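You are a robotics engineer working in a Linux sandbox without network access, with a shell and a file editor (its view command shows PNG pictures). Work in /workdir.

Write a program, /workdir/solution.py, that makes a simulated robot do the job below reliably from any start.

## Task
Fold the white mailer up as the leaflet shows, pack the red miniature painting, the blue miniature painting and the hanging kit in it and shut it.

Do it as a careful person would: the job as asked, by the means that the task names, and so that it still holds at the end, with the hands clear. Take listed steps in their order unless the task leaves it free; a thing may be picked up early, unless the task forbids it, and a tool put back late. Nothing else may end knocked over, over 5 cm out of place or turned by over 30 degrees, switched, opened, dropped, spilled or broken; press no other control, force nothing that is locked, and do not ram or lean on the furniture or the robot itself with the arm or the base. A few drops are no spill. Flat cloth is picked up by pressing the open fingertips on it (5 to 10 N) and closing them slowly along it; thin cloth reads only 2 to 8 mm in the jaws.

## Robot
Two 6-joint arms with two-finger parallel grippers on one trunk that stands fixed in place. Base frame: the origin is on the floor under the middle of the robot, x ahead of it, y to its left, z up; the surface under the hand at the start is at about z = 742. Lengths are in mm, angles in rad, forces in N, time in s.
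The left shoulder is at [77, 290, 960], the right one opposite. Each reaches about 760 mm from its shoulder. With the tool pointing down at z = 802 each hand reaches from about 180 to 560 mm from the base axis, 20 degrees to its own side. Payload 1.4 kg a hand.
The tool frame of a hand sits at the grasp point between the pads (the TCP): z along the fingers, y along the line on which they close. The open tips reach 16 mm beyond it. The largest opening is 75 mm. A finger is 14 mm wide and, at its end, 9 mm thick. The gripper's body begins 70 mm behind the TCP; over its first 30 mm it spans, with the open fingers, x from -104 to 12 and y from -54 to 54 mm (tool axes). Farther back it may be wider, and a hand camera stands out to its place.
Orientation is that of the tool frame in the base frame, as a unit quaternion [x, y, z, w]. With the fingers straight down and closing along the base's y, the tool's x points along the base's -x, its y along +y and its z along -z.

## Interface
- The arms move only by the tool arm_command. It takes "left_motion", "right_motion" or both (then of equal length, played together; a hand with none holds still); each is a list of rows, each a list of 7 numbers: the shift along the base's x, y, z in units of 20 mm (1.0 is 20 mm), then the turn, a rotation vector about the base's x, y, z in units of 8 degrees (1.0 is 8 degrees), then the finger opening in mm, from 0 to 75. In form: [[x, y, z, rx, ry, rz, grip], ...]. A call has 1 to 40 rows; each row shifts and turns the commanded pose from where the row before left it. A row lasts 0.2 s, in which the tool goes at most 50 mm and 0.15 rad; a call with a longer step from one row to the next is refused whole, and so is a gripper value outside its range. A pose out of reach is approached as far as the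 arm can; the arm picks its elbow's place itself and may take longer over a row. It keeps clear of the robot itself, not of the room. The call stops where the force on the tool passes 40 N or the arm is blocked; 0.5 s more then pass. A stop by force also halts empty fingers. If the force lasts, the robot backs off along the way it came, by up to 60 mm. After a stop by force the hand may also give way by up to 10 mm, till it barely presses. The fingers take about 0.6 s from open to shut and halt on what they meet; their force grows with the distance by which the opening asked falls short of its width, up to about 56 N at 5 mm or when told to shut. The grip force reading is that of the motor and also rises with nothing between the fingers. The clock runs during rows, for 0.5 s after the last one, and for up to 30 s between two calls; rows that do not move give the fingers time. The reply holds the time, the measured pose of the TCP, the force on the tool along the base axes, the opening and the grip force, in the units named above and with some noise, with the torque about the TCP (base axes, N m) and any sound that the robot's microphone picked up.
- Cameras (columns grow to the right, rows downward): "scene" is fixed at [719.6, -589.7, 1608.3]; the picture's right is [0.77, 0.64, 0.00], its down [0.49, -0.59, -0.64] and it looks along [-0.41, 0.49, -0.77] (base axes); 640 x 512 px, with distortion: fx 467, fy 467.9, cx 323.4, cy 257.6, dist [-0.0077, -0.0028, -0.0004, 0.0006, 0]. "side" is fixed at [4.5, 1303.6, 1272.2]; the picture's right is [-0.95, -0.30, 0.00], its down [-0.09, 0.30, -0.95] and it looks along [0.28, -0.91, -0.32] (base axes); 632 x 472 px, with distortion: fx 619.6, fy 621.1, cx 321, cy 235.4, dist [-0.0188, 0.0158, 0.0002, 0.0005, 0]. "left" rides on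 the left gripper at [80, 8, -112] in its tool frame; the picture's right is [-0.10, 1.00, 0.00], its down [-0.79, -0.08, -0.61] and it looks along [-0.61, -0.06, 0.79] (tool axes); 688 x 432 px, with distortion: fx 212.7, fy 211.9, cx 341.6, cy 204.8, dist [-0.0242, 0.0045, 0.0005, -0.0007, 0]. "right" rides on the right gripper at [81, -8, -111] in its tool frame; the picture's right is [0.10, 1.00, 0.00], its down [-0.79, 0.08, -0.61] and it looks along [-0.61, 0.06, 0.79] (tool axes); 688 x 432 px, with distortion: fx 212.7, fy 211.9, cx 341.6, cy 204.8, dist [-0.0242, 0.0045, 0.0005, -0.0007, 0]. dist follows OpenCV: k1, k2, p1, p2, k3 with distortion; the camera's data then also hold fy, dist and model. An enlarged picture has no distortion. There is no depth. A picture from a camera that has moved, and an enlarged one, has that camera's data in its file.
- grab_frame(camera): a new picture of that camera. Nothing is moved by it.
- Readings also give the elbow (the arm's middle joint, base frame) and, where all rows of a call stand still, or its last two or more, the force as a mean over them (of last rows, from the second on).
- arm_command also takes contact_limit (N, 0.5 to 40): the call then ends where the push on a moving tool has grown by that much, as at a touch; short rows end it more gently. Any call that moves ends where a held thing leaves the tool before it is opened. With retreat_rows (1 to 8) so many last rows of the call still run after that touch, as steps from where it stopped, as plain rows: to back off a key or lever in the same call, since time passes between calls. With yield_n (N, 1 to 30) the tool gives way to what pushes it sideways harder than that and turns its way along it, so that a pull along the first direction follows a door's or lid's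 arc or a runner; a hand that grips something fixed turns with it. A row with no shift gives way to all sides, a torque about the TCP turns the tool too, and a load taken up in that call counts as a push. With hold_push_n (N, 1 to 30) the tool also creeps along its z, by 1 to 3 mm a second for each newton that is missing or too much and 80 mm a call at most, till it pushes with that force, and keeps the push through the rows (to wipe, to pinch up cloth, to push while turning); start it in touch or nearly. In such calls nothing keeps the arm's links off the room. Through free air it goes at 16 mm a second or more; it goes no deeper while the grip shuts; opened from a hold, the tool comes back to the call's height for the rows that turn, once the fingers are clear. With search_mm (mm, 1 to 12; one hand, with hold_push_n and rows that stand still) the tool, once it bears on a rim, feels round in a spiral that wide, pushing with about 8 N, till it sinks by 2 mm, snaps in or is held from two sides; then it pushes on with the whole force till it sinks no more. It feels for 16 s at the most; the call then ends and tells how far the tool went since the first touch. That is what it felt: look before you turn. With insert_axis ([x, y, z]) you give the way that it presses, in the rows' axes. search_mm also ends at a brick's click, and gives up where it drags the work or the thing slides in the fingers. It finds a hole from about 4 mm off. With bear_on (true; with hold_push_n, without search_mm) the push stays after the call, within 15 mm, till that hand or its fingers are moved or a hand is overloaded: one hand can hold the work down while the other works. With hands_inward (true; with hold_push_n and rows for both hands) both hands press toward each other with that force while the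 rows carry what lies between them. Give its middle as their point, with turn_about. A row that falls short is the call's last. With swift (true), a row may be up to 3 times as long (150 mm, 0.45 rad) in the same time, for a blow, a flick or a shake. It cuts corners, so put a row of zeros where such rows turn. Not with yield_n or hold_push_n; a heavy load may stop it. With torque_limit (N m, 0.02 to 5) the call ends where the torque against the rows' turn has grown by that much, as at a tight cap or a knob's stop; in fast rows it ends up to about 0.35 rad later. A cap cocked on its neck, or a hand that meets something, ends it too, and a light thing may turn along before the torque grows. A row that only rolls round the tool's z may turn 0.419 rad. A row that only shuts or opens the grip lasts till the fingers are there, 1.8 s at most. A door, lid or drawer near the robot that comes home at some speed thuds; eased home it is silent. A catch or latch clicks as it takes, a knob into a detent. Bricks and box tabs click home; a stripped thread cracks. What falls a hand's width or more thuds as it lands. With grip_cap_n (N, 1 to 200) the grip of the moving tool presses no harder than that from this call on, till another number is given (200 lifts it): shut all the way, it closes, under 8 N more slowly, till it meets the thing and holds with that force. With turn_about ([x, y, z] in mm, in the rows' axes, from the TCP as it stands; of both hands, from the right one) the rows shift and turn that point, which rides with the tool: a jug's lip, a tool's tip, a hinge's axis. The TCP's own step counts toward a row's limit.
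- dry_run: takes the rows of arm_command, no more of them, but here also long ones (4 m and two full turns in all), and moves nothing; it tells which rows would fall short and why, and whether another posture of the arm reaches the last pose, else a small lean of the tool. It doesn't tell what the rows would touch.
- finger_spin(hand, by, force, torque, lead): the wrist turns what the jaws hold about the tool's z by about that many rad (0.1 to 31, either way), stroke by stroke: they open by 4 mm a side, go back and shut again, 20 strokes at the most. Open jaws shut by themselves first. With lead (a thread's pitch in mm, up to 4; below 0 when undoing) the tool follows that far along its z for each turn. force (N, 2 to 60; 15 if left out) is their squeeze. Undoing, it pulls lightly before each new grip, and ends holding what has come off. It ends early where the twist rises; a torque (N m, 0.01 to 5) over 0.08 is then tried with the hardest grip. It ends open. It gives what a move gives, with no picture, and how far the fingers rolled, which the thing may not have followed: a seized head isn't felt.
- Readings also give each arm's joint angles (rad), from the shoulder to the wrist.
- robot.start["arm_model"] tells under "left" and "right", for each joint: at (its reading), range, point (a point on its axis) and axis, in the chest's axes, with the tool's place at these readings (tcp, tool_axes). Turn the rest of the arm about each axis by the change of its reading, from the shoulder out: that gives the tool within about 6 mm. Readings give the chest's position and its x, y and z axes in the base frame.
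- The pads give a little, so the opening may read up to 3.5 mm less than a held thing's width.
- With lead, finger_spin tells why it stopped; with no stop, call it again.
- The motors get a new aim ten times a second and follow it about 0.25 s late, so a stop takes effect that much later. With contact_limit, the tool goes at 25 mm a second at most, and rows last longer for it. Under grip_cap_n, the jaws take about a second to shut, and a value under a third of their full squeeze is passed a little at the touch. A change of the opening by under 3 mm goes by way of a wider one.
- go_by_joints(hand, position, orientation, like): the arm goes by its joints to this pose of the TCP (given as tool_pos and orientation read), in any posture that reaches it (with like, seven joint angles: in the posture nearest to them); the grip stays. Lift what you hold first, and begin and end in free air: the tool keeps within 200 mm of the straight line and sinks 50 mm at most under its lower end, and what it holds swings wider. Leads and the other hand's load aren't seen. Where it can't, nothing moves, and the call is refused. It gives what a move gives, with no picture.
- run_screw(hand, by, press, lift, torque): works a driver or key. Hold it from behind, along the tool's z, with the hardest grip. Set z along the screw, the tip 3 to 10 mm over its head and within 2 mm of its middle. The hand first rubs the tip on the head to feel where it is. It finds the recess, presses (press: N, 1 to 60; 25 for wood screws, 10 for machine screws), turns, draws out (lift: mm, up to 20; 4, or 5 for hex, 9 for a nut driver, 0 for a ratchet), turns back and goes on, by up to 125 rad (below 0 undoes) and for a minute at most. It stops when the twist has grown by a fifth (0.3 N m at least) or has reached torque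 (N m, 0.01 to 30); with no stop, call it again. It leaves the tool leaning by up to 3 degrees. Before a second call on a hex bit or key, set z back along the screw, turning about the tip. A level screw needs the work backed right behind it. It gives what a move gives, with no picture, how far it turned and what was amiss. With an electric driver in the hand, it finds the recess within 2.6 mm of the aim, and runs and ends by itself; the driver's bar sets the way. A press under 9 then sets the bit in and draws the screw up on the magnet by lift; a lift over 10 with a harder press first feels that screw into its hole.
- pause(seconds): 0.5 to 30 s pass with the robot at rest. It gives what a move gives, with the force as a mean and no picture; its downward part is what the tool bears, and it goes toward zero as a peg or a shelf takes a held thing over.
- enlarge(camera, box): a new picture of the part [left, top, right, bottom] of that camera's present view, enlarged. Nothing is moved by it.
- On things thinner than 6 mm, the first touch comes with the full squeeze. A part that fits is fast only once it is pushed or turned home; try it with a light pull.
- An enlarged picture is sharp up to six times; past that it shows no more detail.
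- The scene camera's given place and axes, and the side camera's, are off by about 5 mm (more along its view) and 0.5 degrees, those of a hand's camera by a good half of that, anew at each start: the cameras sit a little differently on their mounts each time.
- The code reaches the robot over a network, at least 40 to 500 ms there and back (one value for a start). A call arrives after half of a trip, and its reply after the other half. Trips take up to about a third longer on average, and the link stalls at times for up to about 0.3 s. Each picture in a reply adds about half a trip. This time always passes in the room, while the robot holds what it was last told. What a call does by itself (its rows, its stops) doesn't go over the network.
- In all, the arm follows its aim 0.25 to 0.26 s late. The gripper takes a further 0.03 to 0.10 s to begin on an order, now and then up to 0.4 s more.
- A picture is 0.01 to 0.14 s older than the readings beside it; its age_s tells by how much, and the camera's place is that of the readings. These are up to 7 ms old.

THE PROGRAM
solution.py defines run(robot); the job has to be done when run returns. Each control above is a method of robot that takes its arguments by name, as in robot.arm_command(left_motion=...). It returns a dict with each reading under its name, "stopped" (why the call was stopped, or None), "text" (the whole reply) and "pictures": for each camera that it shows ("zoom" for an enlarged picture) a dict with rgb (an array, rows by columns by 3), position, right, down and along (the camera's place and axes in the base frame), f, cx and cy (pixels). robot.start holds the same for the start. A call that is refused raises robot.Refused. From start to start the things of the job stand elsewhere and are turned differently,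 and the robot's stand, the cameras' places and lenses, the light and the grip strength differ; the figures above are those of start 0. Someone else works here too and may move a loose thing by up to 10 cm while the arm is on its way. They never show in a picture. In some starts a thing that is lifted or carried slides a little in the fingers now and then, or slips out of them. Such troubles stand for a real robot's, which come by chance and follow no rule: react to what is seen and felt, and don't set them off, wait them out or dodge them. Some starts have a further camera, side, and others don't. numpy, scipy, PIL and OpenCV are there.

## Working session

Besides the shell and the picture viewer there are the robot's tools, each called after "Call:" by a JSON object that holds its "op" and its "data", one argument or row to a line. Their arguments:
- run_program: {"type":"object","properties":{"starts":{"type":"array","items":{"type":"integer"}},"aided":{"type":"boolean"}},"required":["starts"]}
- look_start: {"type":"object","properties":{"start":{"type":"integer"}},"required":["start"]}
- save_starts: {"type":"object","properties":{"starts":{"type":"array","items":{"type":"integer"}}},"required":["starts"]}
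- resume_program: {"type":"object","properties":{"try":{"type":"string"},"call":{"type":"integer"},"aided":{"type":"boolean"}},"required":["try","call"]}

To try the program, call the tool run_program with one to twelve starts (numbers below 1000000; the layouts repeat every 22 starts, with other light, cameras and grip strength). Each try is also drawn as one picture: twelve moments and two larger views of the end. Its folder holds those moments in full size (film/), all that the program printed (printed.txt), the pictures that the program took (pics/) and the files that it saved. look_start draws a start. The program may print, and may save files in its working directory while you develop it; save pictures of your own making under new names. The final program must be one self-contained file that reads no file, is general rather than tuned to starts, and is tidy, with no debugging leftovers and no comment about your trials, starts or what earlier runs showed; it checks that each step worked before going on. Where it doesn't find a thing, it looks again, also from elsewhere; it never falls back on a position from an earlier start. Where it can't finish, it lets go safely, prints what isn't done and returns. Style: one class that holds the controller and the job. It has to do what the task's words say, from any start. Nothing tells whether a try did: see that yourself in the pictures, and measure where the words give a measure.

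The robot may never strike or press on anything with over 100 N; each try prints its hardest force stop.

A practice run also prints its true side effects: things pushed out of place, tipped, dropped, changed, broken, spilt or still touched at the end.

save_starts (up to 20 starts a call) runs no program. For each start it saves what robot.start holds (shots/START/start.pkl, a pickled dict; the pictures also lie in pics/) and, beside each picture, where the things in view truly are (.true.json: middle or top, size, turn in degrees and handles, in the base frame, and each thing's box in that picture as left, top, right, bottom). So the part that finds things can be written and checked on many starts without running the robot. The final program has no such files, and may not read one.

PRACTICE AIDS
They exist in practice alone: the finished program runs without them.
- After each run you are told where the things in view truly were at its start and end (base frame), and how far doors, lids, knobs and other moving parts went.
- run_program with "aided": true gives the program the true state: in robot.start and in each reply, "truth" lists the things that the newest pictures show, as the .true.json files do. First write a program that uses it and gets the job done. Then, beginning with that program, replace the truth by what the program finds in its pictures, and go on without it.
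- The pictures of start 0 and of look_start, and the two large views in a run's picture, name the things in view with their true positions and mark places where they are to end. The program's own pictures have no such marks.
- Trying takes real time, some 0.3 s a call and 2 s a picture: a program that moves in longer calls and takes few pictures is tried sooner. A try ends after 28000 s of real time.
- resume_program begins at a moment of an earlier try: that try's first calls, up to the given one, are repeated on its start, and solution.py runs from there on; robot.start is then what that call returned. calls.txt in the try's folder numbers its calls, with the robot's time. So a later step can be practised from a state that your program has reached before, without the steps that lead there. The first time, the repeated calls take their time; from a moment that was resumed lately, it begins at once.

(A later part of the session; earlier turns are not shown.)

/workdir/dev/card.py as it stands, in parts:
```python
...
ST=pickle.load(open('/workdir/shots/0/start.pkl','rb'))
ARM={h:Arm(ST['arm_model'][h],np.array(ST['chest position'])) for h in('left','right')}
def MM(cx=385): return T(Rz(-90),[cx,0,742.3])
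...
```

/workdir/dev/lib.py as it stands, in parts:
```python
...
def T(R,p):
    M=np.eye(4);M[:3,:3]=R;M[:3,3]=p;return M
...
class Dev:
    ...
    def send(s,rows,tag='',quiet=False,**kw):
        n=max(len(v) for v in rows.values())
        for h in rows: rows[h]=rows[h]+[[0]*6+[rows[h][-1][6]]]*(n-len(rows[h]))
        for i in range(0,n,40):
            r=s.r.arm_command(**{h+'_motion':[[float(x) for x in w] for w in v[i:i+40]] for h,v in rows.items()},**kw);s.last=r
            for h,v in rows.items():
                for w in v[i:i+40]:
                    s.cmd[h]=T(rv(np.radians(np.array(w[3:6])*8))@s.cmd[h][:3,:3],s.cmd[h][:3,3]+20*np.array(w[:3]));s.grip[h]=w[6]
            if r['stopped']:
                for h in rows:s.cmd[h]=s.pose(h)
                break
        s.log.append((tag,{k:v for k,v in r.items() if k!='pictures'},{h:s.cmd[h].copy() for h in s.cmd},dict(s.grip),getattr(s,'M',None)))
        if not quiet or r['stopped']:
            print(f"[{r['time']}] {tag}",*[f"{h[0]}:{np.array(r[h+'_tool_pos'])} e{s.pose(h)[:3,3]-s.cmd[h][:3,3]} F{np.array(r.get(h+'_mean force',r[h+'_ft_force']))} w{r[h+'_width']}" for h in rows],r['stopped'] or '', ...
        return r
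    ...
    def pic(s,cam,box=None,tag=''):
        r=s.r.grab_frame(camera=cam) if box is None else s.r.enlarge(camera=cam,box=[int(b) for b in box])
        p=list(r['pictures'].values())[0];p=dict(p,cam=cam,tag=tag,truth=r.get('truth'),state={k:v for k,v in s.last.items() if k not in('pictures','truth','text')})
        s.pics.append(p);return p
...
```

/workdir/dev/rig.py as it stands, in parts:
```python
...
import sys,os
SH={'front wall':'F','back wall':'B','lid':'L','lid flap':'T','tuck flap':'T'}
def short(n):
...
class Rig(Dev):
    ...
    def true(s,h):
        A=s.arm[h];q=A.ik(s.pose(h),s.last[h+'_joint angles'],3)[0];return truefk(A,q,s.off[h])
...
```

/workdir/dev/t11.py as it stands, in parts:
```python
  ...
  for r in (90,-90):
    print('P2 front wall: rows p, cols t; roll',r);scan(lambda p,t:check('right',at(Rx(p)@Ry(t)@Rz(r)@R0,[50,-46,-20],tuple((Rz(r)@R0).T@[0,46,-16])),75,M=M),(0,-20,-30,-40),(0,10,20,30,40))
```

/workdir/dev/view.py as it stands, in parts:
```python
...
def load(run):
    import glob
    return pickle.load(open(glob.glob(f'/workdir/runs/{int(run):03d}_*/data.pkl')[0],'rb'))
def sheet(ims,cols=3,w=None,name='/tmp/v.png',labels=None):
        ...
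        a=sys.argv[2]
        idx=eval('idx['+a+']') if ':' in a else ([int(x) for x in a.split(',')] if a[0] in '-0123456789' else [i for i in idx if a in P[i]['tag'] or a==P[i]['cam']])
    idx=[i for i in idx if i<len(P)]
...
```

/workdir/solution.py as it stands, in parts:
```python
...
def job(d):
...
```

```bash
mkdir -p /workdir/src; cd /workdir/src; cat > a_head.py <<'E'
"""Folds the white mailer, packs the two paintings and the hanging kit into it and shuts it.

Room frame: x to the robot's right, y ahead of it, z up from the table (mm, degrees).
Mailer frame: origin under the middle of its floor, x to its right wall, y to its back wall.
"""
import itertools

import cv2
import numpy as np
from scipy.ndimage import map_coordinates
from scipy.optimize import least_squares
from scipy.signal import fftconvolve
from scipy.spatial.distance import cdist
from scipy.spatial.transform import Rotation


def rot(vector):
    return cv2.Rodrigues(np.array(vector, float))[0]


def unrot(matrix):
    return Rotation.from_matrix(matrix[:3, :3]).as_rotvec()


def spin(axis, degrees):
    return rot(np.eye(3)['xyz'.index(axis)] * np.radians(degrees))


def pose(turn, place):
    matrix = np.eye(4)
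    matrix[:3, :3], matrix[:3, 3] = turn, place
    return matrix


def flat(x, y, heading=0.0):
    """A pose on the table."""
    return pose(spin('z', heading), (x, y, 0))


def unflat(matrix):
    return np.array([matrix[0, 3], matrix[1, 3], np.degrees(np.arctan2(matrix[1, 0], matrix[0, 0]))])


def carry(matrix, points):
    return np.asarray(points, float) @ matrix[:3, :3].T + matrix[:3, 3]


def polar(radius, degrees):
    return radius * np.array([np.cos(np.radians(degrees)), np.sin(np.radians(degrees))])


def wrap(degrees, period=360):
    return (degrees + period / 2) % period - period / 2


def mirrored(half):
    return half + [(-x, y) for x, y in half[::-1] if x]


inv = np.linalg.inv
norm = np.linalg.norm

HANDS = ('left', 'right')
SIGN = {'left': -1, 'right': 1}
OTHER = {'left': 'right', 'right': 'left'}
ROOM = pose(spin('z', -90), (0, 0, 742))  # the room frame in the robot's base frame
JOINTS = [0, 1, 3, 4, 5, 6]
DOWN = np.array([[0., -1, 0], [-1, 0, 0], [0, 0, -1]])  # fingers down, camera toward the robot
TIP = 16.0  # from the TCP to the fingertips
PAD = 8.4  # thickness of a fingertip
CARD = 2.8

# The blank, panel by panel: parent, a point of the crease, its axis, outline when flat.
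PANELS = {
    'floor': (None, (0, 0), (1, 0), mirrored([(93.5, -56.5), (93.5, 56.5)])),
    'front': ('floor', (0, -56.5), (-1, 0), mirrored(
        [(0, -118.6), (5.4, -120), (9.6, -124), (11.1, -129.6), (90.3, -129.6), (90.3, -56.5)])),
    'back': ('floor', (0, 56.5), (1, 0), mirrored([(90.3, 56.5), (90.3, 130.2)])),
    'lid': ('back', (0, 130), (1, 0), mirrored([(82.6, 130), (82.6, 240.5)])),
    'flap': ('lid', (0, 240.5), (1, 0), mirrored(
        [(77.3, 240.5), (77.3, 286.3), (76, 293), (71.3, 300.7), (64, 305.6), (55, 307.3)]))}
SIDE_PANELS = {
    'front ear': ('front', 90, [(90, -127.5), (117.5, -125.8), (142.2, -111.8), (142.2, -64.2), (138.3, -60.3),
                                (90, -60.3)]),
    'back ear': ('back', 90, [(90, 60.3), (138.3, 60.3), (142.2, 64.2), (142.2, 111.8), (117.5, 125.8), (90, 127.5)]),
    'outer': ('floor', 93.5, [(93.5, -58), (166.5, -58), (166.5, 58), (93.5, 58)]),
    'top': ('outer', 166.5, [(166.5, -53.7), (173, -53.7), (173, 53.7), (166.5, 53.7)]),
    'inner': ('top', 173, [(173, -53.5), (244, -50.7), (244, -41), (247, -38.5), (247, -21), (244, -18.5),
                           (244, 18.5), (247, 21), (247, 38.5), (244, 41), (244, 50.7), (173, 53.5)]),
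    'wing': ('lid', 82.6, [(82.6, 132.8), (92.7, 134.3), (105, 139), (113, 144), (121, 150.6), (135, 164.8),
                           (146, 179.6), (145.8, 210.8), (82.6, 233.6)])}
PANELS.update({
    f'{hand} {name}': (f'{hand} {parent}' if parent in SIDE_PANELS else parent, (SIGN[hand] * crease, 0),
                       (0, -SIGN[hand]), [(SIGN[hand] * x, y) for x, y in outline][::SIGN[hand]])
    for hand in HANDS for name, (parent, crease, outline) in SIDE_PANELS.items()})

GOODS = {'red miniature painting': (75, 52, 16), 'blue miniature painting': (75, 52, 16), 'hanging kit': (70, 44, 16)}


E
cat > b_ctl.py <<'E'
class Packer:
    """The controller of both arms, their eyes, and the job."""

    def __init__(self, robot):
        self.robot = robot
        self.reading = {key: value for key, value in robot.start.items() if key != 'pictures'}
        self.chain = {hand: self.read_chain(robot.start, hand) for hand in HANDS}
        self.errors = {hand: np.zeros(24) for hand in HANDS}
        self.command = {hand: self.read_pose(hand) for hand in HANDS}
        self.grip = {hand: min(75.0, self.reading[f'{hand}_width']) for hand in HANDS}
        self.box = None  # the mailer's pose
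        self.bend = dict.fromkeys(PANELS, 0.0)  # the angle of each panel's crease
        self.goods = {}

    # ------------------------------------------------------------ kinematics

    @staticmethod
    def read_chain(start, hand):
        model = start['arm_model'][hand]
        chest = inv(ROOM) @ pose(np.eye(3), start['chest position'])
        axes = np.array(model['axis'], float)[JOINTS] @ chest[:3, :3].T
        tool = pose(Rotation.from_matrix(np.array(model['tool_axes']).T).as_matrix(), model['tcp'])
        return {'at': np.array(model['at'])[JOINTS], 'range': np.array(model['range'])[JOINTS],
                'points': carry(chest, np.array(model['point'])[JOINTS]),
                'axes': axes / norm(axes, axis=1)[:, None], 'tool': chest @ tool}

    def forward(self, hand, joints):
        """The tool's pose, the joints' axes and a point on each, as the motors have them."""
        chain, link, axes, points = self.chain[hand], np.eye(4), [], []
        for axis, point, angle in zip(chain['axes'], chain['points'], joints - chain['at']):
            axes.append(link[:3, :3] @ axis)
            points.append(carry(link, point))
            turn = rot(axis * angle)
            link = link @ pose(turn, point - turn @ point)
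        return link @ chain['tool'], np.array(axes), np.array(points)

    def inverse(self, hand, goal, joints=None):
        """Joint angles for a pose, and the miss that is left."""
        limits = self.chain[hand]['range']
        joints = np.array([0.5, 0.5, 1.4, 1.0, 1.55, 0.5]) if joints is None else joints.copy()
        for _ in range(60):
            tool, axes, points = self.forward(hand, joints)
            miss = np.r_[goal[:3, 3] - tool[:3, 3], 200 * unrot(goal[:3, :3] @ tool[:3, :3].T)]
            if norm(miss) < 0.05:
                break
            jacobian = np.vstack([np.cross(axes, tool[:3, 3] - points).T, 200 * axes.T])
            step = np.linalg.solve(jacobian.T @ jacobian + 25 * np.eye(6), jacobian.T @ miss)
            before = joints
            joints = np.clip(joints + step * min(1, 0.4 / np.abs(step).max()), limits[:, 0] + .06, limits[:, 1] - .06)
            if np.abs(joints - before).max() < 1e-4:
                break
        return joints, norm(miss)

    def true_pose(self, hand, joints, errors=None):
        """The tool's pose with the joints' offsets, their sag and the shoulder's misplacement."""
        errors = self.errors[hand] if errors is None else errors
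        tool, axes, points = self.forward(hand, joints)
        order = np.arange(6)[:, None]
        levers = (carry(tool, (-44, 0, -110)) - points + (order < 3) * (points[3] - points)
                  + (order < 2) * 1.3 * (points[2] - points))
        load = (axes * np.cross(levers, (0, 0, -1))).sum(1) / 100
        turn, middle = rot(np.radians(errors[12:15])), np.array([0, 400, 0])
        shoulder = pose(turn, middle - turn @ middle + errors[15:18])
        return shoulder @ self.forward(hand, joints + np.radians(errors[:6] + errors[6:12] * load))[0]

    def read_pose(self, hand):
        turn = Rotation.from_quat(self.reading[f'{hand}_orientation']).as_matrix()
        return inv(ROOM) @ pose(turn, self.reading[f'{hand}_tool_pos'])

    def read_joints(self, hand):
        return self.inverse(hand, self.read_pose(hand), np.array(self.reading[f'{hand}_joint angles'])[JOINTS])[0]

    def where(self, hand):
        return self.true_pose(hand, self.read_joints(hand))

    def motor_pose(self, hand, goal):
        """The pose to ask for so that the tool truly comes to the goal; None if it is out of reach."""
        joints, asked = None, goal
        for _ in range(3):
            joints, miss = self.inverse(hand, asked, joints)
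            asked = goal @ inv(self.true_pose(hand, joints)) @ self.forward(hand, joints)[0]
        return asked if miss < 1 else None

    @staticmethod
    def aim(hand, place, lean=0.0, pitch=0.0, roll=0.0, across=0.0, back=0.0):
        """A tool pose, written for the right hand and mirrored for the left.

        The fingertips point inward by lean and ahead by pitch; roll turns the camera outward. The point that
        comes to the place lies level with the tips, `across` from the middle of the jaws (outward at roll 0)
        and `back` toward the camera.
        """
        turn = spin('y', lean) @ spin('x', pitch) @ spin('z', roll) @ DOWN
        goal = pose(turn, np.array(place, float) - turn @ (back, -across, TIP))
        return goal if hand == 'right' else np.diag([-1., 1, 1, 1]) @ goal @ np.diag([1., -1, 1, 1])

    # ------------------------------------------------------------ motion

    def call(self, control, **arguments):
        reply = getattr(self.robot, control)(**arguments)
        self.reading.update({key: value for key, value in reply.items() if key != 'pictures'})
        return reply

    def rows(self, hand, stops, step, turn):
        rows, here, grip = [], self.command[hand], self.grip[hand]
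        for goal, opening in stops:
            grip = grip if opening is None else opening
            shift = ROOM[:3, :3] @ (goal[:3, 3] - here[:3, 3])
            twist = ROOM[:3, :3] @ unrot(goal[:3, :3] @ here[:3, :3].T)
            count = int(max(1, np.ceil(norm(shift) / step), np.ceil(norm(twist) / turn)))
            rows += [[*(shift / count / 20).tolist(), *(np.degrees(twist) / count / 8).tolist(), float(grip)]] * count
            here = goal
        return rows

    def play(self, stops, step=30, turn=0.13, **options):
        """Takes the motors through their stops; False if the call ended early."""
        rows = {hand: self.rows(hand, path, step, turn) for hand, path in stops.items()}
        count = max(map(len, rows.values()))
        rows = {hand: part + [[0.0] * 6 + part[-1][6:]] * (count - len(part)) for hand, part in rows.items()}
        for first in range(0, count, 40):
            motions = {f'{hand}_motion': part[first:first + 40] for hand, part in rows.items()}
            reply = self.call('arm_command', **motions, **options)
            if reply['stopped'] or 'short by' in reply['text']:
                for hand in rows:
                    self.command[hand] = self.read_pose(hand)
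                return False
        for hand, path in stops.items():
            self.command[hand], self.grip[hand] = path[-1][0].copy(), rows[hand][-1][6]
        return True

    def move(self, paths, frame=np.eye(4), settle=0, **options):
        """Moves hands through true poses, given in the frame; a stop may be (pose, opening)."""
        stops = {}
        for hand, path in paths.items():
            path = path if isinstance(path, list) else [path]
            path = [stop if isinstance(stop, tuple) else (stop, None) for stop in path]
            stops[hand] = [(self.motor_pose(hand, frame @ goal), opening) for goal, opening in path]
            if any(goal is None for goal, _ in stops[hand]):
                raise RuntimeError(f'a place is out of reach of the {hand} hand')
        arrived = self.play(stops, **options)
        for _ in range(settle if arrived else 0):
            misses = {hand: path[-1][0][:3, 3] - self.read_pose(hand)[:3, 3] for hand, path in stops.items()}
            nudges = {hand: [(pose(np.eye(3), miss) @ self.command[hand], None)]
                      for hand, miss in misses.items() if norm(miss) > 1.2}
            if not nudges:
                break
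            self.play(nudges)
        return arrived

    def shift(self, offsets, opening=None, **options):
        """Moves hands by offsets in the room, from where they were last sent."""
        return self.play({hand: [(pose(np.eye(3), offset) @ self.command[hand], opening)]
                          for hand, offset in offsets.items()}, **options)

    def jaws(self, hand, opening, force=200):
        """Opens or shuts the jaws and tells how wide they then are."""
        self.play({hand: [(self.command[hand], opening)] * 2}, grip_cap_n=force)
        return self.reading[f'{hand}_width']

E
cat > c_eye.py <<'E'
    # ------------------------------------------------------------ pictures

    def picture(self, camera):
        view = dict(self.call('grab_frame', camera=camera)['pictures'][camera], camera=camera)
        turn = Rotation.from_matrix(np.array([view['right'], view['down'], view['along']]).T).as_matrix()
        view['pose'] = inv(ROOM) @ pose(turn, view['position'])
        if camera in HANDS:
            view['joints'], view['mount'] = self.read_joints(camera), inv(self.read_pose(camera)) @ view['pose']
            view['pose'] = self.camera_pose(view, self.errors[camera])
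        view['colour'] = view['rgb'].astype(np.float32)
        return view

    def camera_pose(self, view, errors):
        mount = view['mount'] @ pose(rot(np.radians(errors[18:21])), errors[21:24])
        return self.true_pose(view['camera'], view['joints'], errors) @ mount

    @staticmethod
    def project(view, points, camera=None):
        """Pixels of points; those behind the lens or far out of its field land far off the picture."""
        camera = view['pose'] if camera is None else camera
        local = (np.asarray(points, float) - camera[:3, 3]) @ camera[:3, :3]
        depth = np.maximum(local[..., 2], 1e-3)
        x, y = np.clip(local[..., 0] / depth, -50, 50), np.clip(local[..., 1] / depth, -50, 50)
        k1, k2, p1, p2, k3 = view.get('dist', (0, 0, 0, 0, 0))
        r2 = np.minimum(x * x + y * y, 5)
        gain = 1 + r2 * (k1 + r2 * (k2 + r2 * k3))
        x, y = x * gain + 2 * p1 * x * y + p2 * (r2 + 2 * x * x), y * gain + p1 * (r2 + 2 * y * y) + 2 * p2 * x * y
        return np.stack([view['f'] * x + view['cx'], view.get('fy', view['f']) * y + view['cy']], -1)

    @staticmethod
    def sample(view, pixels):
        """Colours at pixels; black off the picture."""
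        where = [pixels[..., 1], pixels[..., 0]]
        return np.stack([map_coordinates(view['colour'][..., band], where, order=1) for band in range(3)], -1)

    @staticmethod
    def warmth(colour):
        return (colour[..., 0] - colour[..., 2]) / (colour.sum(-1) + 10)

    def is_wood(self, colour):
        return (self.warmth(colour) > 0.095) & (colour[..., 0] > 45)

    def is_card(self, colour):
        return (np.abs(self.warmth(colour)) < 0.085) & (colour[..., 2] > 85)

    # ------------------------------------------------------------ the mailer's shape

    @staticmethod
    def panel_poses(bend):
        """For each panel, the motion that takes it from the flat blank's middle plane to its place."""
        poses = {}
        for name, (parent, point, axis, _) in PANELS.items():
            turn, point = rot(np.radians(bend[name]) * np.r_[axis, 0.]), np.r_[point, 0.]
            above = poses[parent] if parent else pose(np.eye(3), (0, 0, CARD / 2))
            poses[name] = above @ pose(turn, point - turn @ point)
        return poses

    @staticmethod
    def rim(name, spacing):
        """Points along a panel's outline, and the outline's direction at each."""
        outline = np.array(PANELS[name][3], float)
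        points, directions = [], []
        for start, end in zip(outline, np.roll(outline, -1, 0)):
            length = norm(end - start)
            count = max(1, int(length / spacing)) if length > 5 else 0
            points += [np.r_[start + (end - start) * (index + .5) / count, 0] for index in range(count)]
            directions += [np.r_[end - start, 0] / length] * count
        return np.array(points), np.array(directions)

    def silhouette(self, view, box, bend, camera=None):
        """Where the mailer's outline shows in a view: panel, point on it, pixel and outward direction."""
        poses = {name: box @ motion for name, motion in self.panel_poses(bend).items()}
        eye = (view['pose'] if camera is None else camera)[:3, 3]
        size = np.array(view['rgb'].shape[1::-1])
        cover, found = np.zeros(size[::-1], np.uint8), []
        for name, motion in poses.items():
            points, directions = self.rim(name, 4)
            pixels = self.project(view, carry(motion, points), camera)
            along = self.project(view, carry(motion, points + directions), camera) - pixels
            outward = np.c_[-along[:, 1], along[:, 0]] / (norm(along, axis=1)[:, None] + 1e-9)
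            outward *= np.sign(carry(inv(motion), eye)[2])
            rise = self.project(view, carry(motion, points + (0, 0, 1)), camera) - pixels
            points[:, 2] = np.sign((rise * outward).sum(1)) * CARD / 2
            pixels = self.project(view, carry(motion, points), camera)
            cv2.fillPoly(cover, [np.round(pixels).astype(np.int32)], 1)
            found.append((np.full(len(points), name, object), points, pixels, outward))
        names, points, pixels, outward = map(np.concatenate, zip(*found))
        keep = ((pixels > 6) & (pixels < size - 7)).all(1)
        for distance in (3, 5):
            beyond = np.clip(np.round(pixels + distance * outward).astype(int), 0, size - 1)
            keep &= cover[beyond[:, 1], beyond[:, 0]] == 0
        return names[keep], points[keep], pixels[keep], outward[keep]

    def edges(self, view, pixels, outward, reach):
        """Seeks the step from card to table along each direction; tells where it was found and how far off."""
        offsets = np.arange(-reach - 4, reach + 4.01, 0.5)
        colour = self.sample(view, pixels[:, None] + offsets[None, :, None] * outward[:, None])
        step = colour[:, 6:-10, 2] - colour[:, 10:-6, 2]
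        fitting = (self.warmth(colour[:, 2:-14]) < 0.08) & self.is_wood(colour[:, 16:])
        score = np.where(fitting, step / (1 + (offsets[8:-8] / reach) ** 2), 0)
        rows, best = np.arange(len(pixels)), score.argmax(1)
        found = (score[rows, best] > 14) & (best > 0) & (best < score.shape[1] - 1)
        best = np.clip(best, 1, score.shape[1] - 2)
        before, peak, after = (step[rows, best + index] for index in (-1, 0, 1))
        fine = np.clip((before - after) / (2 * (before - 2 * peak + after) - 1e-6), -1, 1)
        return found, offsets[8:-8][best] + fine / 2

    def search_blank(self, views):
        """The flat blank's rough pose, and how well it matches (0 to 1)."""
        cell = 5
        xs, ys = np.arange(-700, 701, cell), np.arange(50, 901, cell)
        grid = np.stack(np.meshgrid(xs, ys, [CARD]), -1)[:, :, 0]
        colours = [self.sample(view, self.project(view, grid)) for view in views]
        votes = sum(self.is_card(colour).astype(float) - self.is_wood(colour) for colour in colours)
        votes = np.clip(votes, -1, 1)
        matches = []
        for heading in range(-180, 180, 4):
            shape = np.zeros((141, 141), np.uint8)
            for *_, outline in PANELS.values():
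                corners = np.array(outline) @ spin('z', heading)[:2, :2].T / cell + 70
                cv2.fillPoly(shape, [np.round(corners).astype(np.int32)], 1)
            border = cv2.dilate(shape, np.ones((13, 13))) - shape
            score = fftconvolve(votes, (shape / shape.sum() - border / border.sum())[::-1, ::-1], 'same') / 2
            row, column = np.unravel_index(score.argmax(), score.shape)
            matches.append((score[row, column], xs[column], ys[row], heading))
        score, *place = max(matches)
        return flat(*place), score

    def fit_camera(self, view):
        """The camera's pose in the frame of the flat blank, with a weight matrix; None if the fit is poor."""
        camera = inv(self.box) @ view['pose']
        for reach in (28, 16, 8, 4, 3):
            _, points, pixels, outward = self.silhouette(view, np.eye(4), self.bend, camera)
            found, offsets = self.edges(view, pixels, outward, reach)
            if found.sum() < 60:
                return None
            points, outward = points[found] + (0, 0, CARD / 2), outward[found]
            seen = pixels[found] + offsets[found, None] * outward

            def misses(change):
                moved = camera @ pose(rot(change[:3] / 200), change[3:])
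                return ((self.project(view, points, moved) - seen) * outward).sum(1)

            fit = least_squares(misses, np.zeros(6), loss='cauchy', f_scale=reach / 6)
            camera = camera @ pose(rot(fit.x[:3] / 200), fit.x[3:])
        if np.median(np.abs(fit.fun)) > 0.4:
            return None
        spread = inv(fit.jac.T @ fit.jac + 1e-6 * np.eye(6)) + np.diag([.3, .3, .3, .4, .4, .4]) ** 2
        return camera, inv(np.linalg.cholesky(spread))

    def fit_errors(self, sightings):
        """Fits the errors of both arms and the blank's pose to the camera poses that the blank revealed."""
        expected = np.repeat([1.5, .6, .7, 4, .3, 2.5], [6, 6, 3, 3, 3, 3])

        def misses(guess):
            errors, box = dict(zip(HANDS, guess[3:].reshape(2, 24))), flat(*guess[:3])
            parts = [errors[hand] / expected for hand in HANDS]
            for view, camera, weight in sightings:
                gap = inv(box @ camera) @ self.camera_pose(view, errors[view['camera']])
                parts.append(weight @ np.r_[200 * unrot(gap), gap[:3, 3]])
            return np.concatenate(parts)

        fit = least_squares(misses, np.r_[unflat(self.box), self.errors['left'], self.errors['right']],
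                            loss='soft_l1', f_scale=2, max_nfev=12)
        self.box, self.errors = flat(*fit.x[:3]), dict(zip(HANDS, fit.x[3:].reshape(2, 24)))
        return norm(fit.fun[48:].reshape(-1, 6), axis=1)

E
cat > /workdir/dev/mk.py <<'E'
import glob
src=''.join(open(f).read() for f in sorted(glob.glob('/workdir/src/*.py')))
open('/workdir/dev/sol.py','w').write(src)
E
cd /workdir/dev; python3 mk.py; cat > t12.py <<'E'
from sol import *
import pickle,json,glob,time,sys
np.set_printoptions(precision=2,suppress=True,linewidth=170)
class Fake:
    def __init__(s,n): s.start=pickle.load(open(f'/workdir/shots/{n}/start.pkl','rb'))
    def grab_frame(s,camera): return {'pictures':{camera:s.start['pictures'][camera]}}
def truth(s):
    th={}
    for f in glob.glob(f'/workdir/shots/{s}/pics/*.true.json'):
        for t in json.load(open(f))['things']: th[t['name']]=t
    return th
def room(t): return inv(ROOM)@pose(spin('z',t['yaw']),[*t['centre'][:2],742])
if __name__=='__main__':
  for n in range(0,40):
    P=Packer(Fake(n));V=[P.picture(c) for c in('left','right','scene')];t=time.time()
    P.box,sc=P.search_blank(V);M=room(truth(n)['white mailer']);e0=unflat(P.box)-unflat(M)
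    F=[P.fit_camera(v) for v in V[:2]]
    S=[(v,*f) for v,f in zip(V,F) if f]
    r=P.fit_errors(S) if S else None
    print(n,round(sc,2),e0,len(S),r,unflat(P.box)-unflat(M),round(time.time()-t,1))
E
python3 t12.py
```

```text
0 0.85 [-15.   0.   1.] 2 [7.52 2.62] [-14.84  -0.14   1.56] 1.9
1 0.83 [ 6.  2. -1.] 2 [19.5 13.1] [ 5.96  2.01 -0.77] 1.6
2 0.84 [ -7. -11.  -3.] 2 [ 8.02 13.19] [ -6.9  -10.96  -2.47] 1.5
3 0.72 [-22.   4.   2.] 2 [20.3  13.93] [-21.95   3.98   1.44] 1.7
4 0.67 [ 8.  1. -1.] 2 [22.24  4.18] [ 8.    0.92 -0.14] 1.5
5 0.71 [ 5. -7. -1.] 2 [4.23 6.14] [ 4.98 -7.02 -0.87] 1.4
6 0.89 [ 4. -5.  1.] 2 [4.66 1.91] [ 3.96 -4.92  0.63] 1.5
7 0.87 [14.  8.  0.] 2 [3.69 1.61] [13.89  7.96 -0.58] 1.4
8 0.89 [11.  7.  1.] 2 [2.3  5.58] [10.84  6.84  0.2 ] 1.5
9 0.88 [-4.  1.  4.] 2 [9.37 0.89] [-4.06  0.99  3.83] 1.7
10 0.75 [ -1. -15.   1.] 2 [17.54 16.89] [ -0.95 -14.8    2.21] 1.6
11 0.76 [-13. -13.  -2.] 2 [26.34 59.38] [-12.98 -12.95  -1.86] 1.5
12 0.68 [-1.  3.  0.] 2 [ 2.6  14.47] [-1.01  2.99  0.23] 1.5
13 0.87 [-2.  1.  2.] 2 [6.59 1.98] [-1.98  1.03  1.43] 1.6
14 0.8 [-2. -2. -2.] 2 [0.33 0.5 ] [-1.81 -1.83 -1.11] 1.7
15 0.74 [-3. -5. -2.] 2 [5.54 2.17] [-2.8  -5.09 -1.07] 1.5
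16 0.81 [6. 3. 1.] 2 [ 7.94 15.72] [5.9  2.94 0.91] 1.6
17 0.79 [ 5. -6. -1.] 2 [0.38 0.14] [ 5.91 -4.65 -0.56] 1.6
18 0.73 [14. -3. -1.] 2 [23.93  6.4 ] [13.89 -2.99 -0.55] 1.6
19 0.84 [ 4. 11.  2.] 2 [9.31 4.65] [ 3.87 10.84  1.46] 1.4
20 0.76 [ 7. -8.  1.] 2 [ 9.88 15.02] [ 7.   -8.05  0.48] 1.4
21 0.77 [ 9. -6.  2.] 2 [31.51 27.71] [ 8.94 -5.96  2.03] 1.6
22 0.85 [-10.  10.   1.] 2 [12.7  14.52] [-9.92  9.94  1.25] 1.5
23 0.77 [ 6.  7. -1.] 2 [0.37 0.86] [ 5.51  7.06 -0.34] 1.6
24 0.85 [-12.  -6.  -3.] 2 [14.74 14.65] [-11.96  -5.98  -2.68] 1.6
25 0.71 [-22.   9.  -2.] 2 [15.56 15.67] [-21.91   9.    -1.3 ] 1.5
26 0.67 [ 3.  1. -1.] 2 [11.51  2.65] [3.04 0.87 0.35] 1.6
27 0.65 [10.  3.  3.] 2 [36.41 31.05] [9.96 2.97 2.42] 1.7
28 0.88 [ 4. 15.  1.] 2 [10.23 11.15] [ 4.01 14.89  0.92] 1.7
29 0.82 [9. 3. 0.] 2 [2.78 8.79] [ 9.    3.09 -0.28] 1.5
30 0.86 [-4.  2.  1.] 2 [14.5  17.38] [-3.99  1.97  0.77] 1.4
31 0.85 [-4. -4.  4.] 2 [12.84  3.94] [-4.09 -3.98  3.8 ] 1.6
32 0.84 [ -6. -15.   1.] 2 [30.41 25.91] [ -5.89 -14.85   1.79] 1.3
33 0.75 [12. -8.  2.] 2 [5.94 1.24] [11.92 -7.87  1.27] 1.5
34 0.69 [ 4. -2.  0.] 2 [0.5  8.34] [ 3.88 -2.05  0.15] 1.6
35 0.88 [3. 6. 2.] 2 [ 7.21 12.81] [2.94 5.97 1.16] 1.5
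36 0.84 [-2.  3. -2.] 2 [0.16 0.2 ] [-1.18  3.18 -0.65] 1.7
37 0.75 [-3. -5. -2.] 2 [0.16 0.18] [-1.14 -3.81 -0.29] 1.6
38 0.76 [1. 8. 1.] 2 [2.68 3.71] [0.86 7.92 0.83] 1.4
39 0.79 [ 5.  4. -1.] 2 [0.13 0.14] [ 4.76  3.44 -1.07] 1.5
```

```bash
cd /workdir/src; python3 - <<'E'
s=open('a_head.py').read()
s=s.replace('''def mirrored(half):''','''def refine(misses, guess, rounds, soft):
    """Least squares that heeds misses beyond `soft` less and less. Gives the fit, its misses and its weight matrix."""
    guess = np.array(guess, float)
    for _ in range(rounds):
        now = misses(guess)
        heed = 1 / np.sqrt(1 + (now / soft) ** 2)
        slopes = np.array([(misses(guess + 0.01 * unit) - now) * 100 * heed for unit in np.eye(len(guess))])
        weight = slopes @ slopes.T + 1e-6 * np.eye(len(guess))
        guess -= np.linalg.solve(weight, slopes @ (now * heed))
    return guess, misses(guess), weight


def mirrored(half):''').replace('from scipy.optimize import least_squares\n','')
open('a_head.py','w').write(s)
s=open('c_eye.py').read()
s=s.replace('''            fit = least_squares(misses, np.zeros(6), loss='cauchy', f_scale=reach / 6)
            camera = camera @ pose(rot(fit.x[:3] / 200), fit.x[3:])
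        if np.median(np.abs(fit.fun)) > 0.4:
            return None
        spread = inv(fit.jac.T @ fit.jac + 1e-6 * np.eye(6)) + np.diag([.3, .3, .3, .4, .4, .4]) ** 2
''','''            change, left, weight = refine(misses, np.zeros(6), 5, reach / 6)
            camera = camera @ pose(rot(change[:3] / 200), change[3:])
        if np.median(np.abs(left)) > 0.4:
            return None
        spread = inv(weight) + np.diag([.3, .3, .3, .4, .4, .4]) ** 2
''')
s=s.replace('''        fit = least_squares(misses, np.r_[unflat(self.box), self.errors['left'], self.errors['right']],
                            loss='soft_l1', f_scale=2, max_nfev=12)
        self.box, self.errors = flat(*fit.x[:3]), dict(zip(HANDS, fit.x[3:].reshape(2, 24)))
        return norm(fit.fun[48:].reshape(-1, 6), axis=1)
''','''        guess = refine(misses, np.r_[unflat(self.box), self.errors['left'], self.errors['right']], 1, 1e3)[0]
        guess, left, _ = refine(misses, guess, 3, 3)
        self.box, self.errors = flat(*guess[:3]), dict(zip(HANDS, guess[3:].reshape(2, 24)))
        return norm(left[48:].reshape(-1, 6), axis=1)
''')
open('c_eye.py','w').write(s)
E
cat > d_cal.py <<'E'
    # ------------------------------------------------------------ getting ready

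    def rest_pose(self, hand):
        return self.aim(hand, (190, 330, 230), 0, -10, 25)

    def calibrate(self):
        """Finds the flat blank, then learns the errors of arms and cameras by viewing it from many sides."""
        self.move({hand: (self.rest_pose(hand), 75) for hand in HANDS})
        views = [self.picture(camera) for camera in (*HANDS, 'scene')]
        self.box, match = self.search_blank(views)
        if match < 0.4:
            raise RuntimeError('the flat mailer is not to be seen')
        stands = [((170, 400, 150), 0, 0, 90), ((100, 410, 110), 35, 10, 90), ((130, 460, 120), 10, 30, 45),
                  ((240, 380, 110), -25, 15, 20), ((130, 340, 100), 10, 0, -30), ((90, 330, 90), 45, 0, 0),
                  ((150, 280, 120), 5, -28, 85), ((130, 330, 170), 0, -15, 30)]
        sightings, views = [], views[:2]
        for stand in [None] + stands:
            if stand:
                self.move({hand: self.aim(hand, *stand) for hand in HANDS})
                views = [self.picture(hand) for hand in HANDS]
            fits = [(view, self.fit_camera(view)) for view in views]
            sightings += [(view, *fit) for view, fit in fits if fit]
            if sightings:
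                left = self.fit_errors(sightings)
        self.note('calibrated', len(sightings), left, self.errors, unflat(self.box))

    def note(self, *words):
        pass

E
cat > /workdir/dev/h.py <<'E'
import sys,os,glob,pickle,subprocess
sys.path.insert(0,'/workdir/dev')
from sol import *
np.set_printoptions(precision=1,suppress=True,linewidth=170)
NAMES={'front wall':'front','back wall':'back','lid flap':'flap','tuck flap':'flap','lid':'lid'}
def pname(n):
    n=n.replace('white mailer','').strip()
    return NAMES.get(n,n.replace('outer wall','outer').replace('inner wall','inner').replace('wall top','top').replace('lid wing','wing'))
def sh(n): return {'front':'F','back':'B','lid':'L','flap':'T'}.get(n,''.join(w[0] for w in n.split()))
def room(t): return inv(ROOM)@pose(spin('z',t['yaw']),[*t['centre'][:2],742])
class Dev(Packer):
    KEEP=('robot','out','pics','marks')
    def __init__(s,robot,resume=None):
        s.out=open('log.txt','w',buffering=1);sys.stdout=s.out;s.pics=[];s.marks={}
        if resume:
            run,name=resume;f=glob.glob(f'/workdir/runs/{run:03d}_*/marks.pkl')[0]
            s.marks=pickle.load(open(f,'rb'));s.__dict__.update(pickle.loads(s.marks[name]));s.robot=robot
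            old=dict(s.reading);s.reading.update({k:v for k,v in robot.start.items() if k!='pictures'})
            print('resumed',name,s.n,[norm(np.subtract(old[h+'_tool_pos'],s.reading[h+'_tool_pos'])).round(1) for h in HANDS])
            s.marks={k:v for k,v in s.marks.items() if pickle.loads(v)['n']<=s.n}
        else:
            super().__init__(robot);s.n=0;s.tb=None;s.tang={}
    def mark(s,name):
        s.marks[name]=pickle.dumps({k:v for k,v in s.__dict__.items() if k not in s.KEEP});print(f'== {name} call {s.n} t={s.reading["time"]}')
        pickle.dump(s.marks,open('marks.pkl','wb'))
    def call(s,control,**a):
        r=super().call(control,**a);s.n+=1;s.last=r if control!='grab_frame' else None
        extra=[l for l in r.get('text','').split('\n') if any(w in l for w in('sound','short by','hear','click','thud'))]
        if r.get('stopped') or extra: print('   !!',s.n,r.get('stopped'),extra)
        if r.get('truth'):
            t=r['truth'];s.seen={pname(x['name']):x['now'] for x in t if 'now' in x};s.tang.update(s.seen)
            for x in t:
                if x['name']=='white mailer': s.tb=room(x);s.tilt=x['tilt']
            s.things={x['name']:x for x in t}
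        return r
    def picture(s,camera,tag=''):
        v=super().picture(camera)
        s.pics.append(dict({k:x for k,x in v.items() if k!='colour'},tag=tag or getattr(s,'tag',''),tb=s.tb,tang=dict(s.tang),seen=getattr(s,'seen',{}),things=getattr(s,'things',{}),box=s.box,bend=dict(s.bend),hands={h:(s.where(h),s.reading[h+'_width']) for h in HANDS}))
        return v
    def note(s,*w): print('  ',*[round(x,2) if isinstance(x,float) else x for x in w])
    def zoom(s,cam='scene',X=(0,0,40),size=420,tag=''):
        if not hasattr(s,'fixed'): s.fixed={}
        if cam not in s.fixed: s.fixed[cam]={k:x for k,x in Packer.picture(s,cam).items() if k not in('colour',)}
        p=s.fixed[cam];X=carry(s.box,X);u=s.project(p,X);w=size*p['f']/norm(X-p['pose'][:3,3])/2
        H,W=p['rgb'].shape[:2];h=w*H/W;u=np.clip(u,[w,h],[W-w,H-h])
        r=s.call('enlarge',camera=cam,box=[int(b) for b in(u[0]-w,u[1]-h,u[0]+w,u[1]+h)])
        s.pics.append(dict(rgb=list(r['pictures'].values())[0]['rgb'],tag=tag,camera=cam+'z'));s.tr(tag)
    def tr(s,tag=''):
        if s.tb is None: return
        print(f'    #{len(s.pics)-1} {tag}',*[f'{sh(k)}={v:.0f}'+('' if k in s.seen else '?') for k,v in s.tang.items() if abs(v)>=1],'| dM',unflat(inv(s.box)@s.tb),f'tilt{s.tilt}' if s.tilt else '')
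    def see(s,tag='',cam='side',**k):
        if cam in('side','scene'): s.zoom(cam,tag=tag,**k)
        else: s.picture(cam,tag);s.tr(tag)
    def rep(s,tag='',hands=HANDS):
        o=[]
        for h in hands:
            P=inv(s.box)@s.where(h);R=(ROOM@s.box)[:3,:3].T
            o.append(f"{h[0]}:{carry(P,(0,0,16))} e{s.box[:3,:3].T@(s.read_pose(h)-s.command[h])[:3,3]} F{R@np.array(s.reading[h+'_ft_force'])} w{s.reading[h+'_width']}")
        print(f"[{s.reading['time']:.0f}] {tag}",*o)
    def save(s):
        pickle.dump(dict(pics=s.pics),open('data.pkl','wb'));s.out.flush()
def main(robot,job,resume=None,cls=Dev):
    d=cls(robot,resume)
    try: job(d)
    except Exception:
        import traceback;traceback.print_exc(file=d.out)
    finally: d.save()
E
cat > /workdir/v <<'E'
#!/bin/bash
# usage: [R=run] [K=lastK] v [pics] [cols] [w]
if [ -n "$K" ]; then for r in $(ls -d /workdir/runs/* | tail -$K); do echo $r; tail -${N:-30} $r/log.txt; done; exit; fi
if [ -n "$R" ]; then r=$(ls -d /workdir/runs/$(printf %03d $R)_*); else r=$(ls -d /workdir/runs/* | tail -1); fi; n=$(basename $r | cut -d_ -f1); echo $r
[ -z "$Q" ] && cat $r/log.txt | tail -${N:-80}
rm -f /tmp/v.png; python3 /workdir/dev/view.py $((10#$n)) "${1:-all}" ${2:-4} ${3:-420}
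E
cd /workdir/dev; sed -i "s/a==P\[i\]\['cam'\]/a==P[i].get('cam',P[i].get('camera'))/" view.py; python3 mk.py; python3 t12.py | head -8
cat > /workdir/solution.py <<'E'
import sys; sys.path.insert(0,'/workdir/dev')
from h import *
def run(robot): main(robot,job)
def job(d):
    d.calibrate();d.tr();d.mark('cal')
E
python3 - <<'E'
from t12 import *
P=Packer(Fake(0))
for st in [((190, 330, 230), 0, -10, 25),((170, 400, 150), 0, 0, 90), ((100, 410, 110), 35, 10, 90), ((130, 460, 120), 10, 30, 45),
                  ((240, 380, 110), -25, 15, 20), ((130, 340, 100), 10, 0, -30), ((90, 330, 90), 45, 0, 0),
                  ((150, 280, 120), 5, -28, 85), ((130, 330, 170), 0, -15, 30)]:
    print(st,[P.inverse(h,P.aim(h,*st)) for h in HANDS])
E
```

```text
0 0.85 [-15.   0.   1.] 2 [0.09 0.16] [ -0.08 -11.06   0.92] 1.5
1 0.83 [ 6.  2. -1.] 2 [0.06 0.12] [-0.74  3.26  0.31] 1.1
2 0.84 [ -7. -11.  -3.] 2 [0.12 0.1 ] [ 2.3   2.29 -1.51] 1.1
3 0.72 [-22.   4.   2.] 2 [0.27 0.25] [ 0.55 -1.38 -1.12] 1.1
4 0.67 [ 8.  1. -1.] 2 [0.28 0.12] [-5.39 -9.11  2.14] 1.1
5 0.71 [ 5. -7. -1.] 2 [0.14 0.25] [-0.26  0.79  0.07] 1.1
6 0.89 [ 4. -5.  1.] 2 [0.07 0.13] [-1.86  0.29  0.08] 1.2
7 0.87 [14.  8.  0.] 2 [0.13 0.19] [ 5.95  3.38 -0.33] 1.1
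((190, 330, 230), 0, -10, 25) [(array([ 0.36,  0.41,  1.34,  1.48,  1.51, -0.08]), np.float64(26.370735528360992)), (array([ 0.36,  0.41,  1.34,  1.48,  1.51, -0.08]), np.float64(26.34301909126813))]
((170, 400, 150), 0, 0, 90) [(array([ 0.47,  0.45,  1.56,  1.13,  1.57, -1.1 ]), np.float64(0.04205868100182501)), (array([ 0.47,  0.45,  1.56,  1.13,  1.57, -1.1 ]), np.float64(0.04206296428252349))]
((100, 410, 110), 35, 10, 90) [(array([ 0.4 ,  0.28,  2.04,  0.39,  1.1 , -1.01]), np.float64(6.345716517490183e-05)), (array([ 0.4 ,  0.28,  2.04,  0.39,  1.1 , -1.01]), np.float64(6.324840839926943e-05))]
((130, 460, 120), 10, 30, 45) [(array([ 0.47,  0.35,  1.9 ,  0.35,  1.66, -0.29]), np.float64(0.00033675236855461283)), (array([ 0.47,  0.35,  1.9 ,  0.35,  1.66, -0.29]), np.float64(0.00033577760638098833))]
((240, 380, 110), -25, 15, 20) [(array([0.45, 0.39, 1.9 , 0.79, 2.07, 0.03]), np.float64(0.000104978612046906)), (array([0.45, 0.39, 1.9 , 0.79, 2.07, 0.03]), np.float64(0.00010500023467674793))]
((130, 340, 100), 10, 0, -30) [(array([0.35, 0.35, 1.94, 0.79, 1.41, 0.88]), np.float64(0.01022748077062552)), (array([0.35, 0.35, 1.94, 0.79, 1.41, 0.88]), np.float64(0.010226501503774361))]
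((90, 330, 90), 45, 0, 0) [(array([0.25, 0.39, 2.16, 0.34, 0.82, 0.35]), np.float64(0.007103712375120291)), (array([0.25, 0.39, 2.16, 0.34, 0.82, 0.35]), np.float64(0.007098185609660286))]
((150, 280, 120), 5, -28, 85) [(array([ 0.53,  0.53,  1.67,  1.34,  1.26, -1.04]), np.float64(0.00021326275219731266)), (array([ 0.53,  0.53,  1.67,  1.34,  1.26, -1.04]), np.float64(0.00021315148734343456))]
((130, 330, 170), 0, -15, 30) [(array([ 0.5 ,  0.6 ,  1.32,  1.45,  1.45, -0.04]), np.float64(0.03418225296702143)), (array([ 0.5 ,  0.6 ,  1.32,  1.45,  1.45, -0.04]), np.float64(0.0341765169061494))]
```

```bash
cd /workdir/src; sed -i 's/(190, 330, 230), 0, -10, 25/(190, 340, 205), 0, 0, 20/; s/((130, 330, 170), 0, -15, 30)/((130, 330, 160), 0, -15, 30)/' d_cal.py; cd ../dev; python3 mk.py
```

```text
(no output)
```

Call:
{"op": "run_program", "data": {
  "starts": [21,12],
  "aided": true
}}

```text
start 21: the program ran to its end; ended at 38 s after 25 calls; force stops 0; side effects: none; picture: runs/028_start21/film.png
truly, at the start (base frame, mm): white mailer middle [391.0, -56.0, 744.0], turned -76.0 degrees; red miniature painting middle [299.0, 245.0, 750.0], turned -73.0 degrees; white mailer inside top [395.0, -55.0, 745.0], turned -76.0 degrees; blue miniature painting middle [521.0, 195.0, 750.0], turned 3.0 degrees; hanging kit middle [399.0, -405.0, 750.0], turned 133.0 degrees; white mailer left wall top middle [352.0, 109.0, 743.0], turned to 0.0 degrees (shut 90.0, open 0.0); white mailer left outer wall middle [361.0, 70.0, 744.0], turned to -0.0 degrees (shut 90.0, open 0.0); white mailer left inner wall middle [342.0, 147.0, 744.0], turned to 0.0 degrees (shut 90.0, open 0.0); white mailer left front ear middle [275.0, 35.0, 744.0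], turned to -0.0 degrees (shut 90.0, open 0.0); white mailer right front ear middle [329.0, -189.0, 744.0], turned to -0.0 degrees (shut 90.0, open 0.0); white mailer front wall middle [301.0, -78.0, 744.0], turned to 0.0 degrees (shut 90.0, open 0.0); white mailer left back ear middle [453.0, 78.0, 744.0], turned to 0.0 degrees (shut 90.0, open 0.0); white mailer right outer wall middle [422.0, -182.0, 744.0], turned to 0.0 degrees (shut 90.0, open 0.0); white mailer right wall top middle [431.0, -221.0, 744.0], turned to -0.0 degrees (shut 90.0, open 0.0); white mailer back wall middle [482.0, -34.0, 744.0], turned to 0.0 degrees (shut 90.0, open 0.0); white mailer right inner wall middle [440.0, -259.0, 744.0], turned to -0.0 degrees (shut 90.0, open 0.0)
truly, at the end (base frame, mm): white mailer middle [391.0, -56.0, 744.0], turned -76.0 degrees; red miniature painting middle [299.0, 245.0, 750.0], turned -73.0 degrees; white mailer inside top [395.0, -55.0, 745.0], turned -76.0 degrees; blue miniature painting middle [521.0, 195.0, 750.0], turned 3.0 degrees; hanging kit middle [399.0, -405.0, 750.0], turned 133.0 degrees; white mailer left inner wall middle [342.0, 147.0, 744.0], turned to 0.0 degrees (shut 90.0, open 0.0); white mailer right front ear middle [329.0, -189.0, 744.0], turned to -0.0 degrees (shut 90.0, open 0.0); white mailer left wall top middle [352.0, 109.0, 743.0], turned to 0.0 degrees (shut 90.0, open 0.0); white mailer front wall middle [301.0, -78.0, 744.0], turned to 0.0 degrees (shut 90.0, open 0.0); white mailer left front ear middle [275.0, 35.0, 744.0], turned to -0.0 degrees (shut 90.0, open 0.0); white mailer left outer wall middle [361.0, 70.0, 744.0], turned to -0.0 degrees (shut 90.0, open 0.0); white mailer right outer wall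 middle [422.0, -182.0, 744.0], turned to 0.0 degrees (shut 90.0, open 0.0); white mailer right wall top middle [431.0, -221.0, 744.0], turned to -0.0 degrees (shut 90.0, open 0.0); white mailer left back ear middle [453.0, 78.0, 744.0], turned to 0.0 degrees (shut 90.0, open 0.0); white mailer right inner wall middle [440.0, -259.0, 744.0], turned to -0.0 degrees (shut 90.0, open 0.0); white mailer right back ear middle [507.0, -146.0, 744.0], turned to 0.0 degrees (shut 90.0, open 0.0)
truly, parts that move: white mailer left wall top turns from 90 (shut) to 0 (open) degrees: 0 at the start, 0 to 0 on the way, 0 at the end; white mailer left outer wall turns from 90 (shut) to 0 (open) degrees: -0 at the start, -0 to -0 on the way, -0 at the end; white mailer left inner wall turns from 90 (shut) to 0 (open) degrees: 0 at the start, 0 to 0 on the way, 0 at the end; white mailer left front ear turns from 90 (shut) to 0 (open) degrees: -0 at the start, -0 to -0 on the way, -0 at the end; white mailer right front ear turns from 90 (shut) to 0 (open) degrees: -0 at the start, -0 to -0 on the way, -0 at the end; white mailer front wall turns from 90 (shut) to 0 (open) degrees: 0 at the start, 0 to 0 on the way, 0 at the end; white mailer left back ear turns from 90 (shut) to 0 (open) degrees: 0 at the start, 0 to 0 on the way, 0 at the end; white mailer right outer wall turns from 90 (shut) to 0 (open) degrees: 0 at the start, 0 to 0 on the way, 0 at the end

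start 12: the program ran to its end; ended at 44 s after 28 calls; force stops 0; side effects: none; picture: runs/028_start12/film.png
truly, at the start (base frame, mm): white mailer middle [367.0, -36.0, 743.0], turned 54.0 degrees; red miniature painting middle [363.0, 253.0, 750.0], turned 96.0 degrees; white mailer inside top [364.0, -34.0, 745.0], turned 54.0 degrees; blue miniature painting middle [252.0, 287.0, 750.0], turned -49.0 degrees; hanging kit middle [329.0, -293.0, 750.0], turned -129.0 degrees; white mailer right lid wing middle [281.0, 160.0, 743.0], turned to 0.0 degrees (shut 90.0, open 0.0); white mailer right back ear middle [360.0, 111.0, 743.0], turned to 0.0 degrees (shut 90.0, open 0.0); white mailer lid middle [217.0, 71.0, 743.0], turned to -0.0 degrees (shut 90.0, open 0.0); white mailer back wall middle [291.0, 18.0, 743.0], turned to -0.0 degrees (shut 90.0, open 0.0); white mailer left back ear middle [226.0, -76.0, 743.0], turned to 0.0 degrees (shut 90.0, open 0.0); white mailer left outer wall middle [292.0, -142.0, 743.0], turned to -0.0 degrees (shut 90.0, open 0.0); white mailer tuck flap middle [146.0, 122.0, 743.0], turned to -0.0 degrees (shut 90.0, open 0.0); white mailer left wall top middle [268.0, -174.0, 743.0], turned to 0.0 degrees (shut 90.0, open 0.0); white mailer right outer wall middle [443.0, 70.0, 743.0], turned to -0.0 degrees (shut 90.0, open 0.0); white mailer right wall top middle [466.0, 102.0, 743.0], turned to 0.0 degrees (shut 90.0, open 0.0); white mailer left inner wall middle [246.0, -206.0, 743.0], turned to 0.0 degrees (shut 90.0, open 0.0)
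truly, at the end (base frame, mm): white mailer middle [367.0, -36.0, 743.0], turned 54.0 degrees; red miniature painting middle [363.0, 253.0, 750.0], turned 96.0 degrees; white mailer inside top [364.0, -34.0, 745.0], turned 54.0 degrees; blue miniature painting middle [252.0, 287.0, 750.0], turned -49.0 degrees; hanging kit middle [329.0, -293.0, 750.0], turned -129.0 degrees; white mailer right back ear middle [360.0, 111.0, 743.0], turned to 0.0 degrees (shut 90.0, open 0.0); white mailer left outer wall middle [292.0, -142.0, 743.0], turned to -0.0 degrees (shut 90.0, open 0.0); white mailer right lid wing middle [281.0, 160.0, 743.0], turned to 0.0 degrees (shut 90.0, open 0.0); white mailer left front ear middle [375.0, -183.0, 743.0], turned to -0.0 degrees (shut 90.0, open 0.0); white mailer left wall top middle [268.0, -174.0, 743.0], turned to 0.0 degrees (shut 90.0, open 0.0); white mailer front wall middle [443.0, -90.0, 743.0], turned to 0.0 degrees (shut 90.0, open 0.0); white mailer right outer wall middle [443.0, 70.0, 743.0], turned to -0.0 degrees (shut 90.0, open 0.0); white mailer left back ear middle [226.0, -76.0, 743.0], turned to 0.0 degrees (shut 90.0, open 0.0); white mailer back wall middle [291.0, 18.0, 743.0], turned to -0.0 degrees (shut 90.0, open 0.0); white mailer right wall top middle [466.0, 102.0, 743.0], turned to 0.0 degrees (shut 90.0, open 0.0); white mailer left inner wall middle [246.0, -206.0, 743.0], turned to 0.0 degrees (shut 90.0, open 0.0)
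truly, parts that move: white mailer right lid wing turns from 90 (shut) to 0 (open) degrees: 0 at the start, 0 to 0 on the way, 0 at the end; white mailer right back ear turns from 90 (shut) to 0 (open) degrees: 0 at the start, 0 to 0 on the way, 0 at the end; white mailer lid turns from 90 (shut) to 0 (open) degrees: -0 at the start, -0 to -0 on the way, -0 at the end; white mailer back wall turns from 90 (shut) to 0 (open) degrees: -0 at the start, -0 to -0 on the way, -0 at the end; white mailer left back ear turns from 90 (shut) to 0 (open) degrees: 0 at the start, 0 to 0 on the way, 0 at the end; white mailer left outer wall turns from 90 (shut) to 0 (open) degrees: -0 at the start, -0 to -0 on the way, -0 at the end; white mailer tuck flap turns from 90 (shut) to 0 (open) degrees: -0 at the start, -0 to -0 on the way, -0 at the end; white mailer left wall top turns from 90 (shut) to 0 (open) degrees: 0 at the start, 0 to 0 on the way, 0 at the end
```

```bash
cd /workdir; K=2 ./v; ./v all 5 380 >/dev/null; tail -3 runs/*21/calls.txt
```

```text
/workdir/runs/028_start12
   calibrated 18 [1.2 2.  2.6 2.5 2.  1.8 3.2 2.  1.6 1.  3.  2.  1.9 1.1 1.5 2.3 2.5 2.1] {'left': array([ 1.6, -0.1, -0.2, -0.5, -0.2, -0. ,  0. ,  0. , -0.1,  0.8,  0.6,  0. ,  0.6,  0.1, -0.2, -1.1, -2.2,  0.3, -0.1,  0.1,  0.1,  0.8, -0.2, -2.2]), 'right': array([-2. ,  0.5,  0.2,  3.5, -0.6,  1.1,  0. , -0. ,  0. ,  0.6,  0.5, -0. ,  0.5, -0.4,  0.2,  1.1,  2.2, -0.9, -0.4, -0.1,  0. , -0.2, -3.9, -1.4])} [ 45.9 358.9 142.6]
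    #18  | dM [12.8 -0.4  1.4] 
== cal call 28 t=43.1
/workdir/runs/028_start21
Traceback (most recent call last):
  File "/workdir/dev/h.py", line 64, in main
    try: job(d)
         ~~~^^^
  File "solution.py", line 5, in job
    d.calibrate();d.tr();d.mark('cal')
    ~~~~~~~~~~~^^
  File "/workdir/dev/sol.py", line 454, in calibrate
    self.move({hand: self.aim(hand, *stand) for hand in HANDS})
    ~~~~~~~~~^^^^^^^^^^^^^^^^^^^^^^^^^^^^^^^^^^^^^^^^^^^^^^^^^^
  File "/workdir/dev/sol.py", line 248, in move
    raise RuntimeError(f'a place is out of reach of the {hand} hand')
RuntimeError: a place is out of reach of the right hand
23 36.7 s arm_command
24 37.0 s grab_frame
25 37.4 s grab_frame
```

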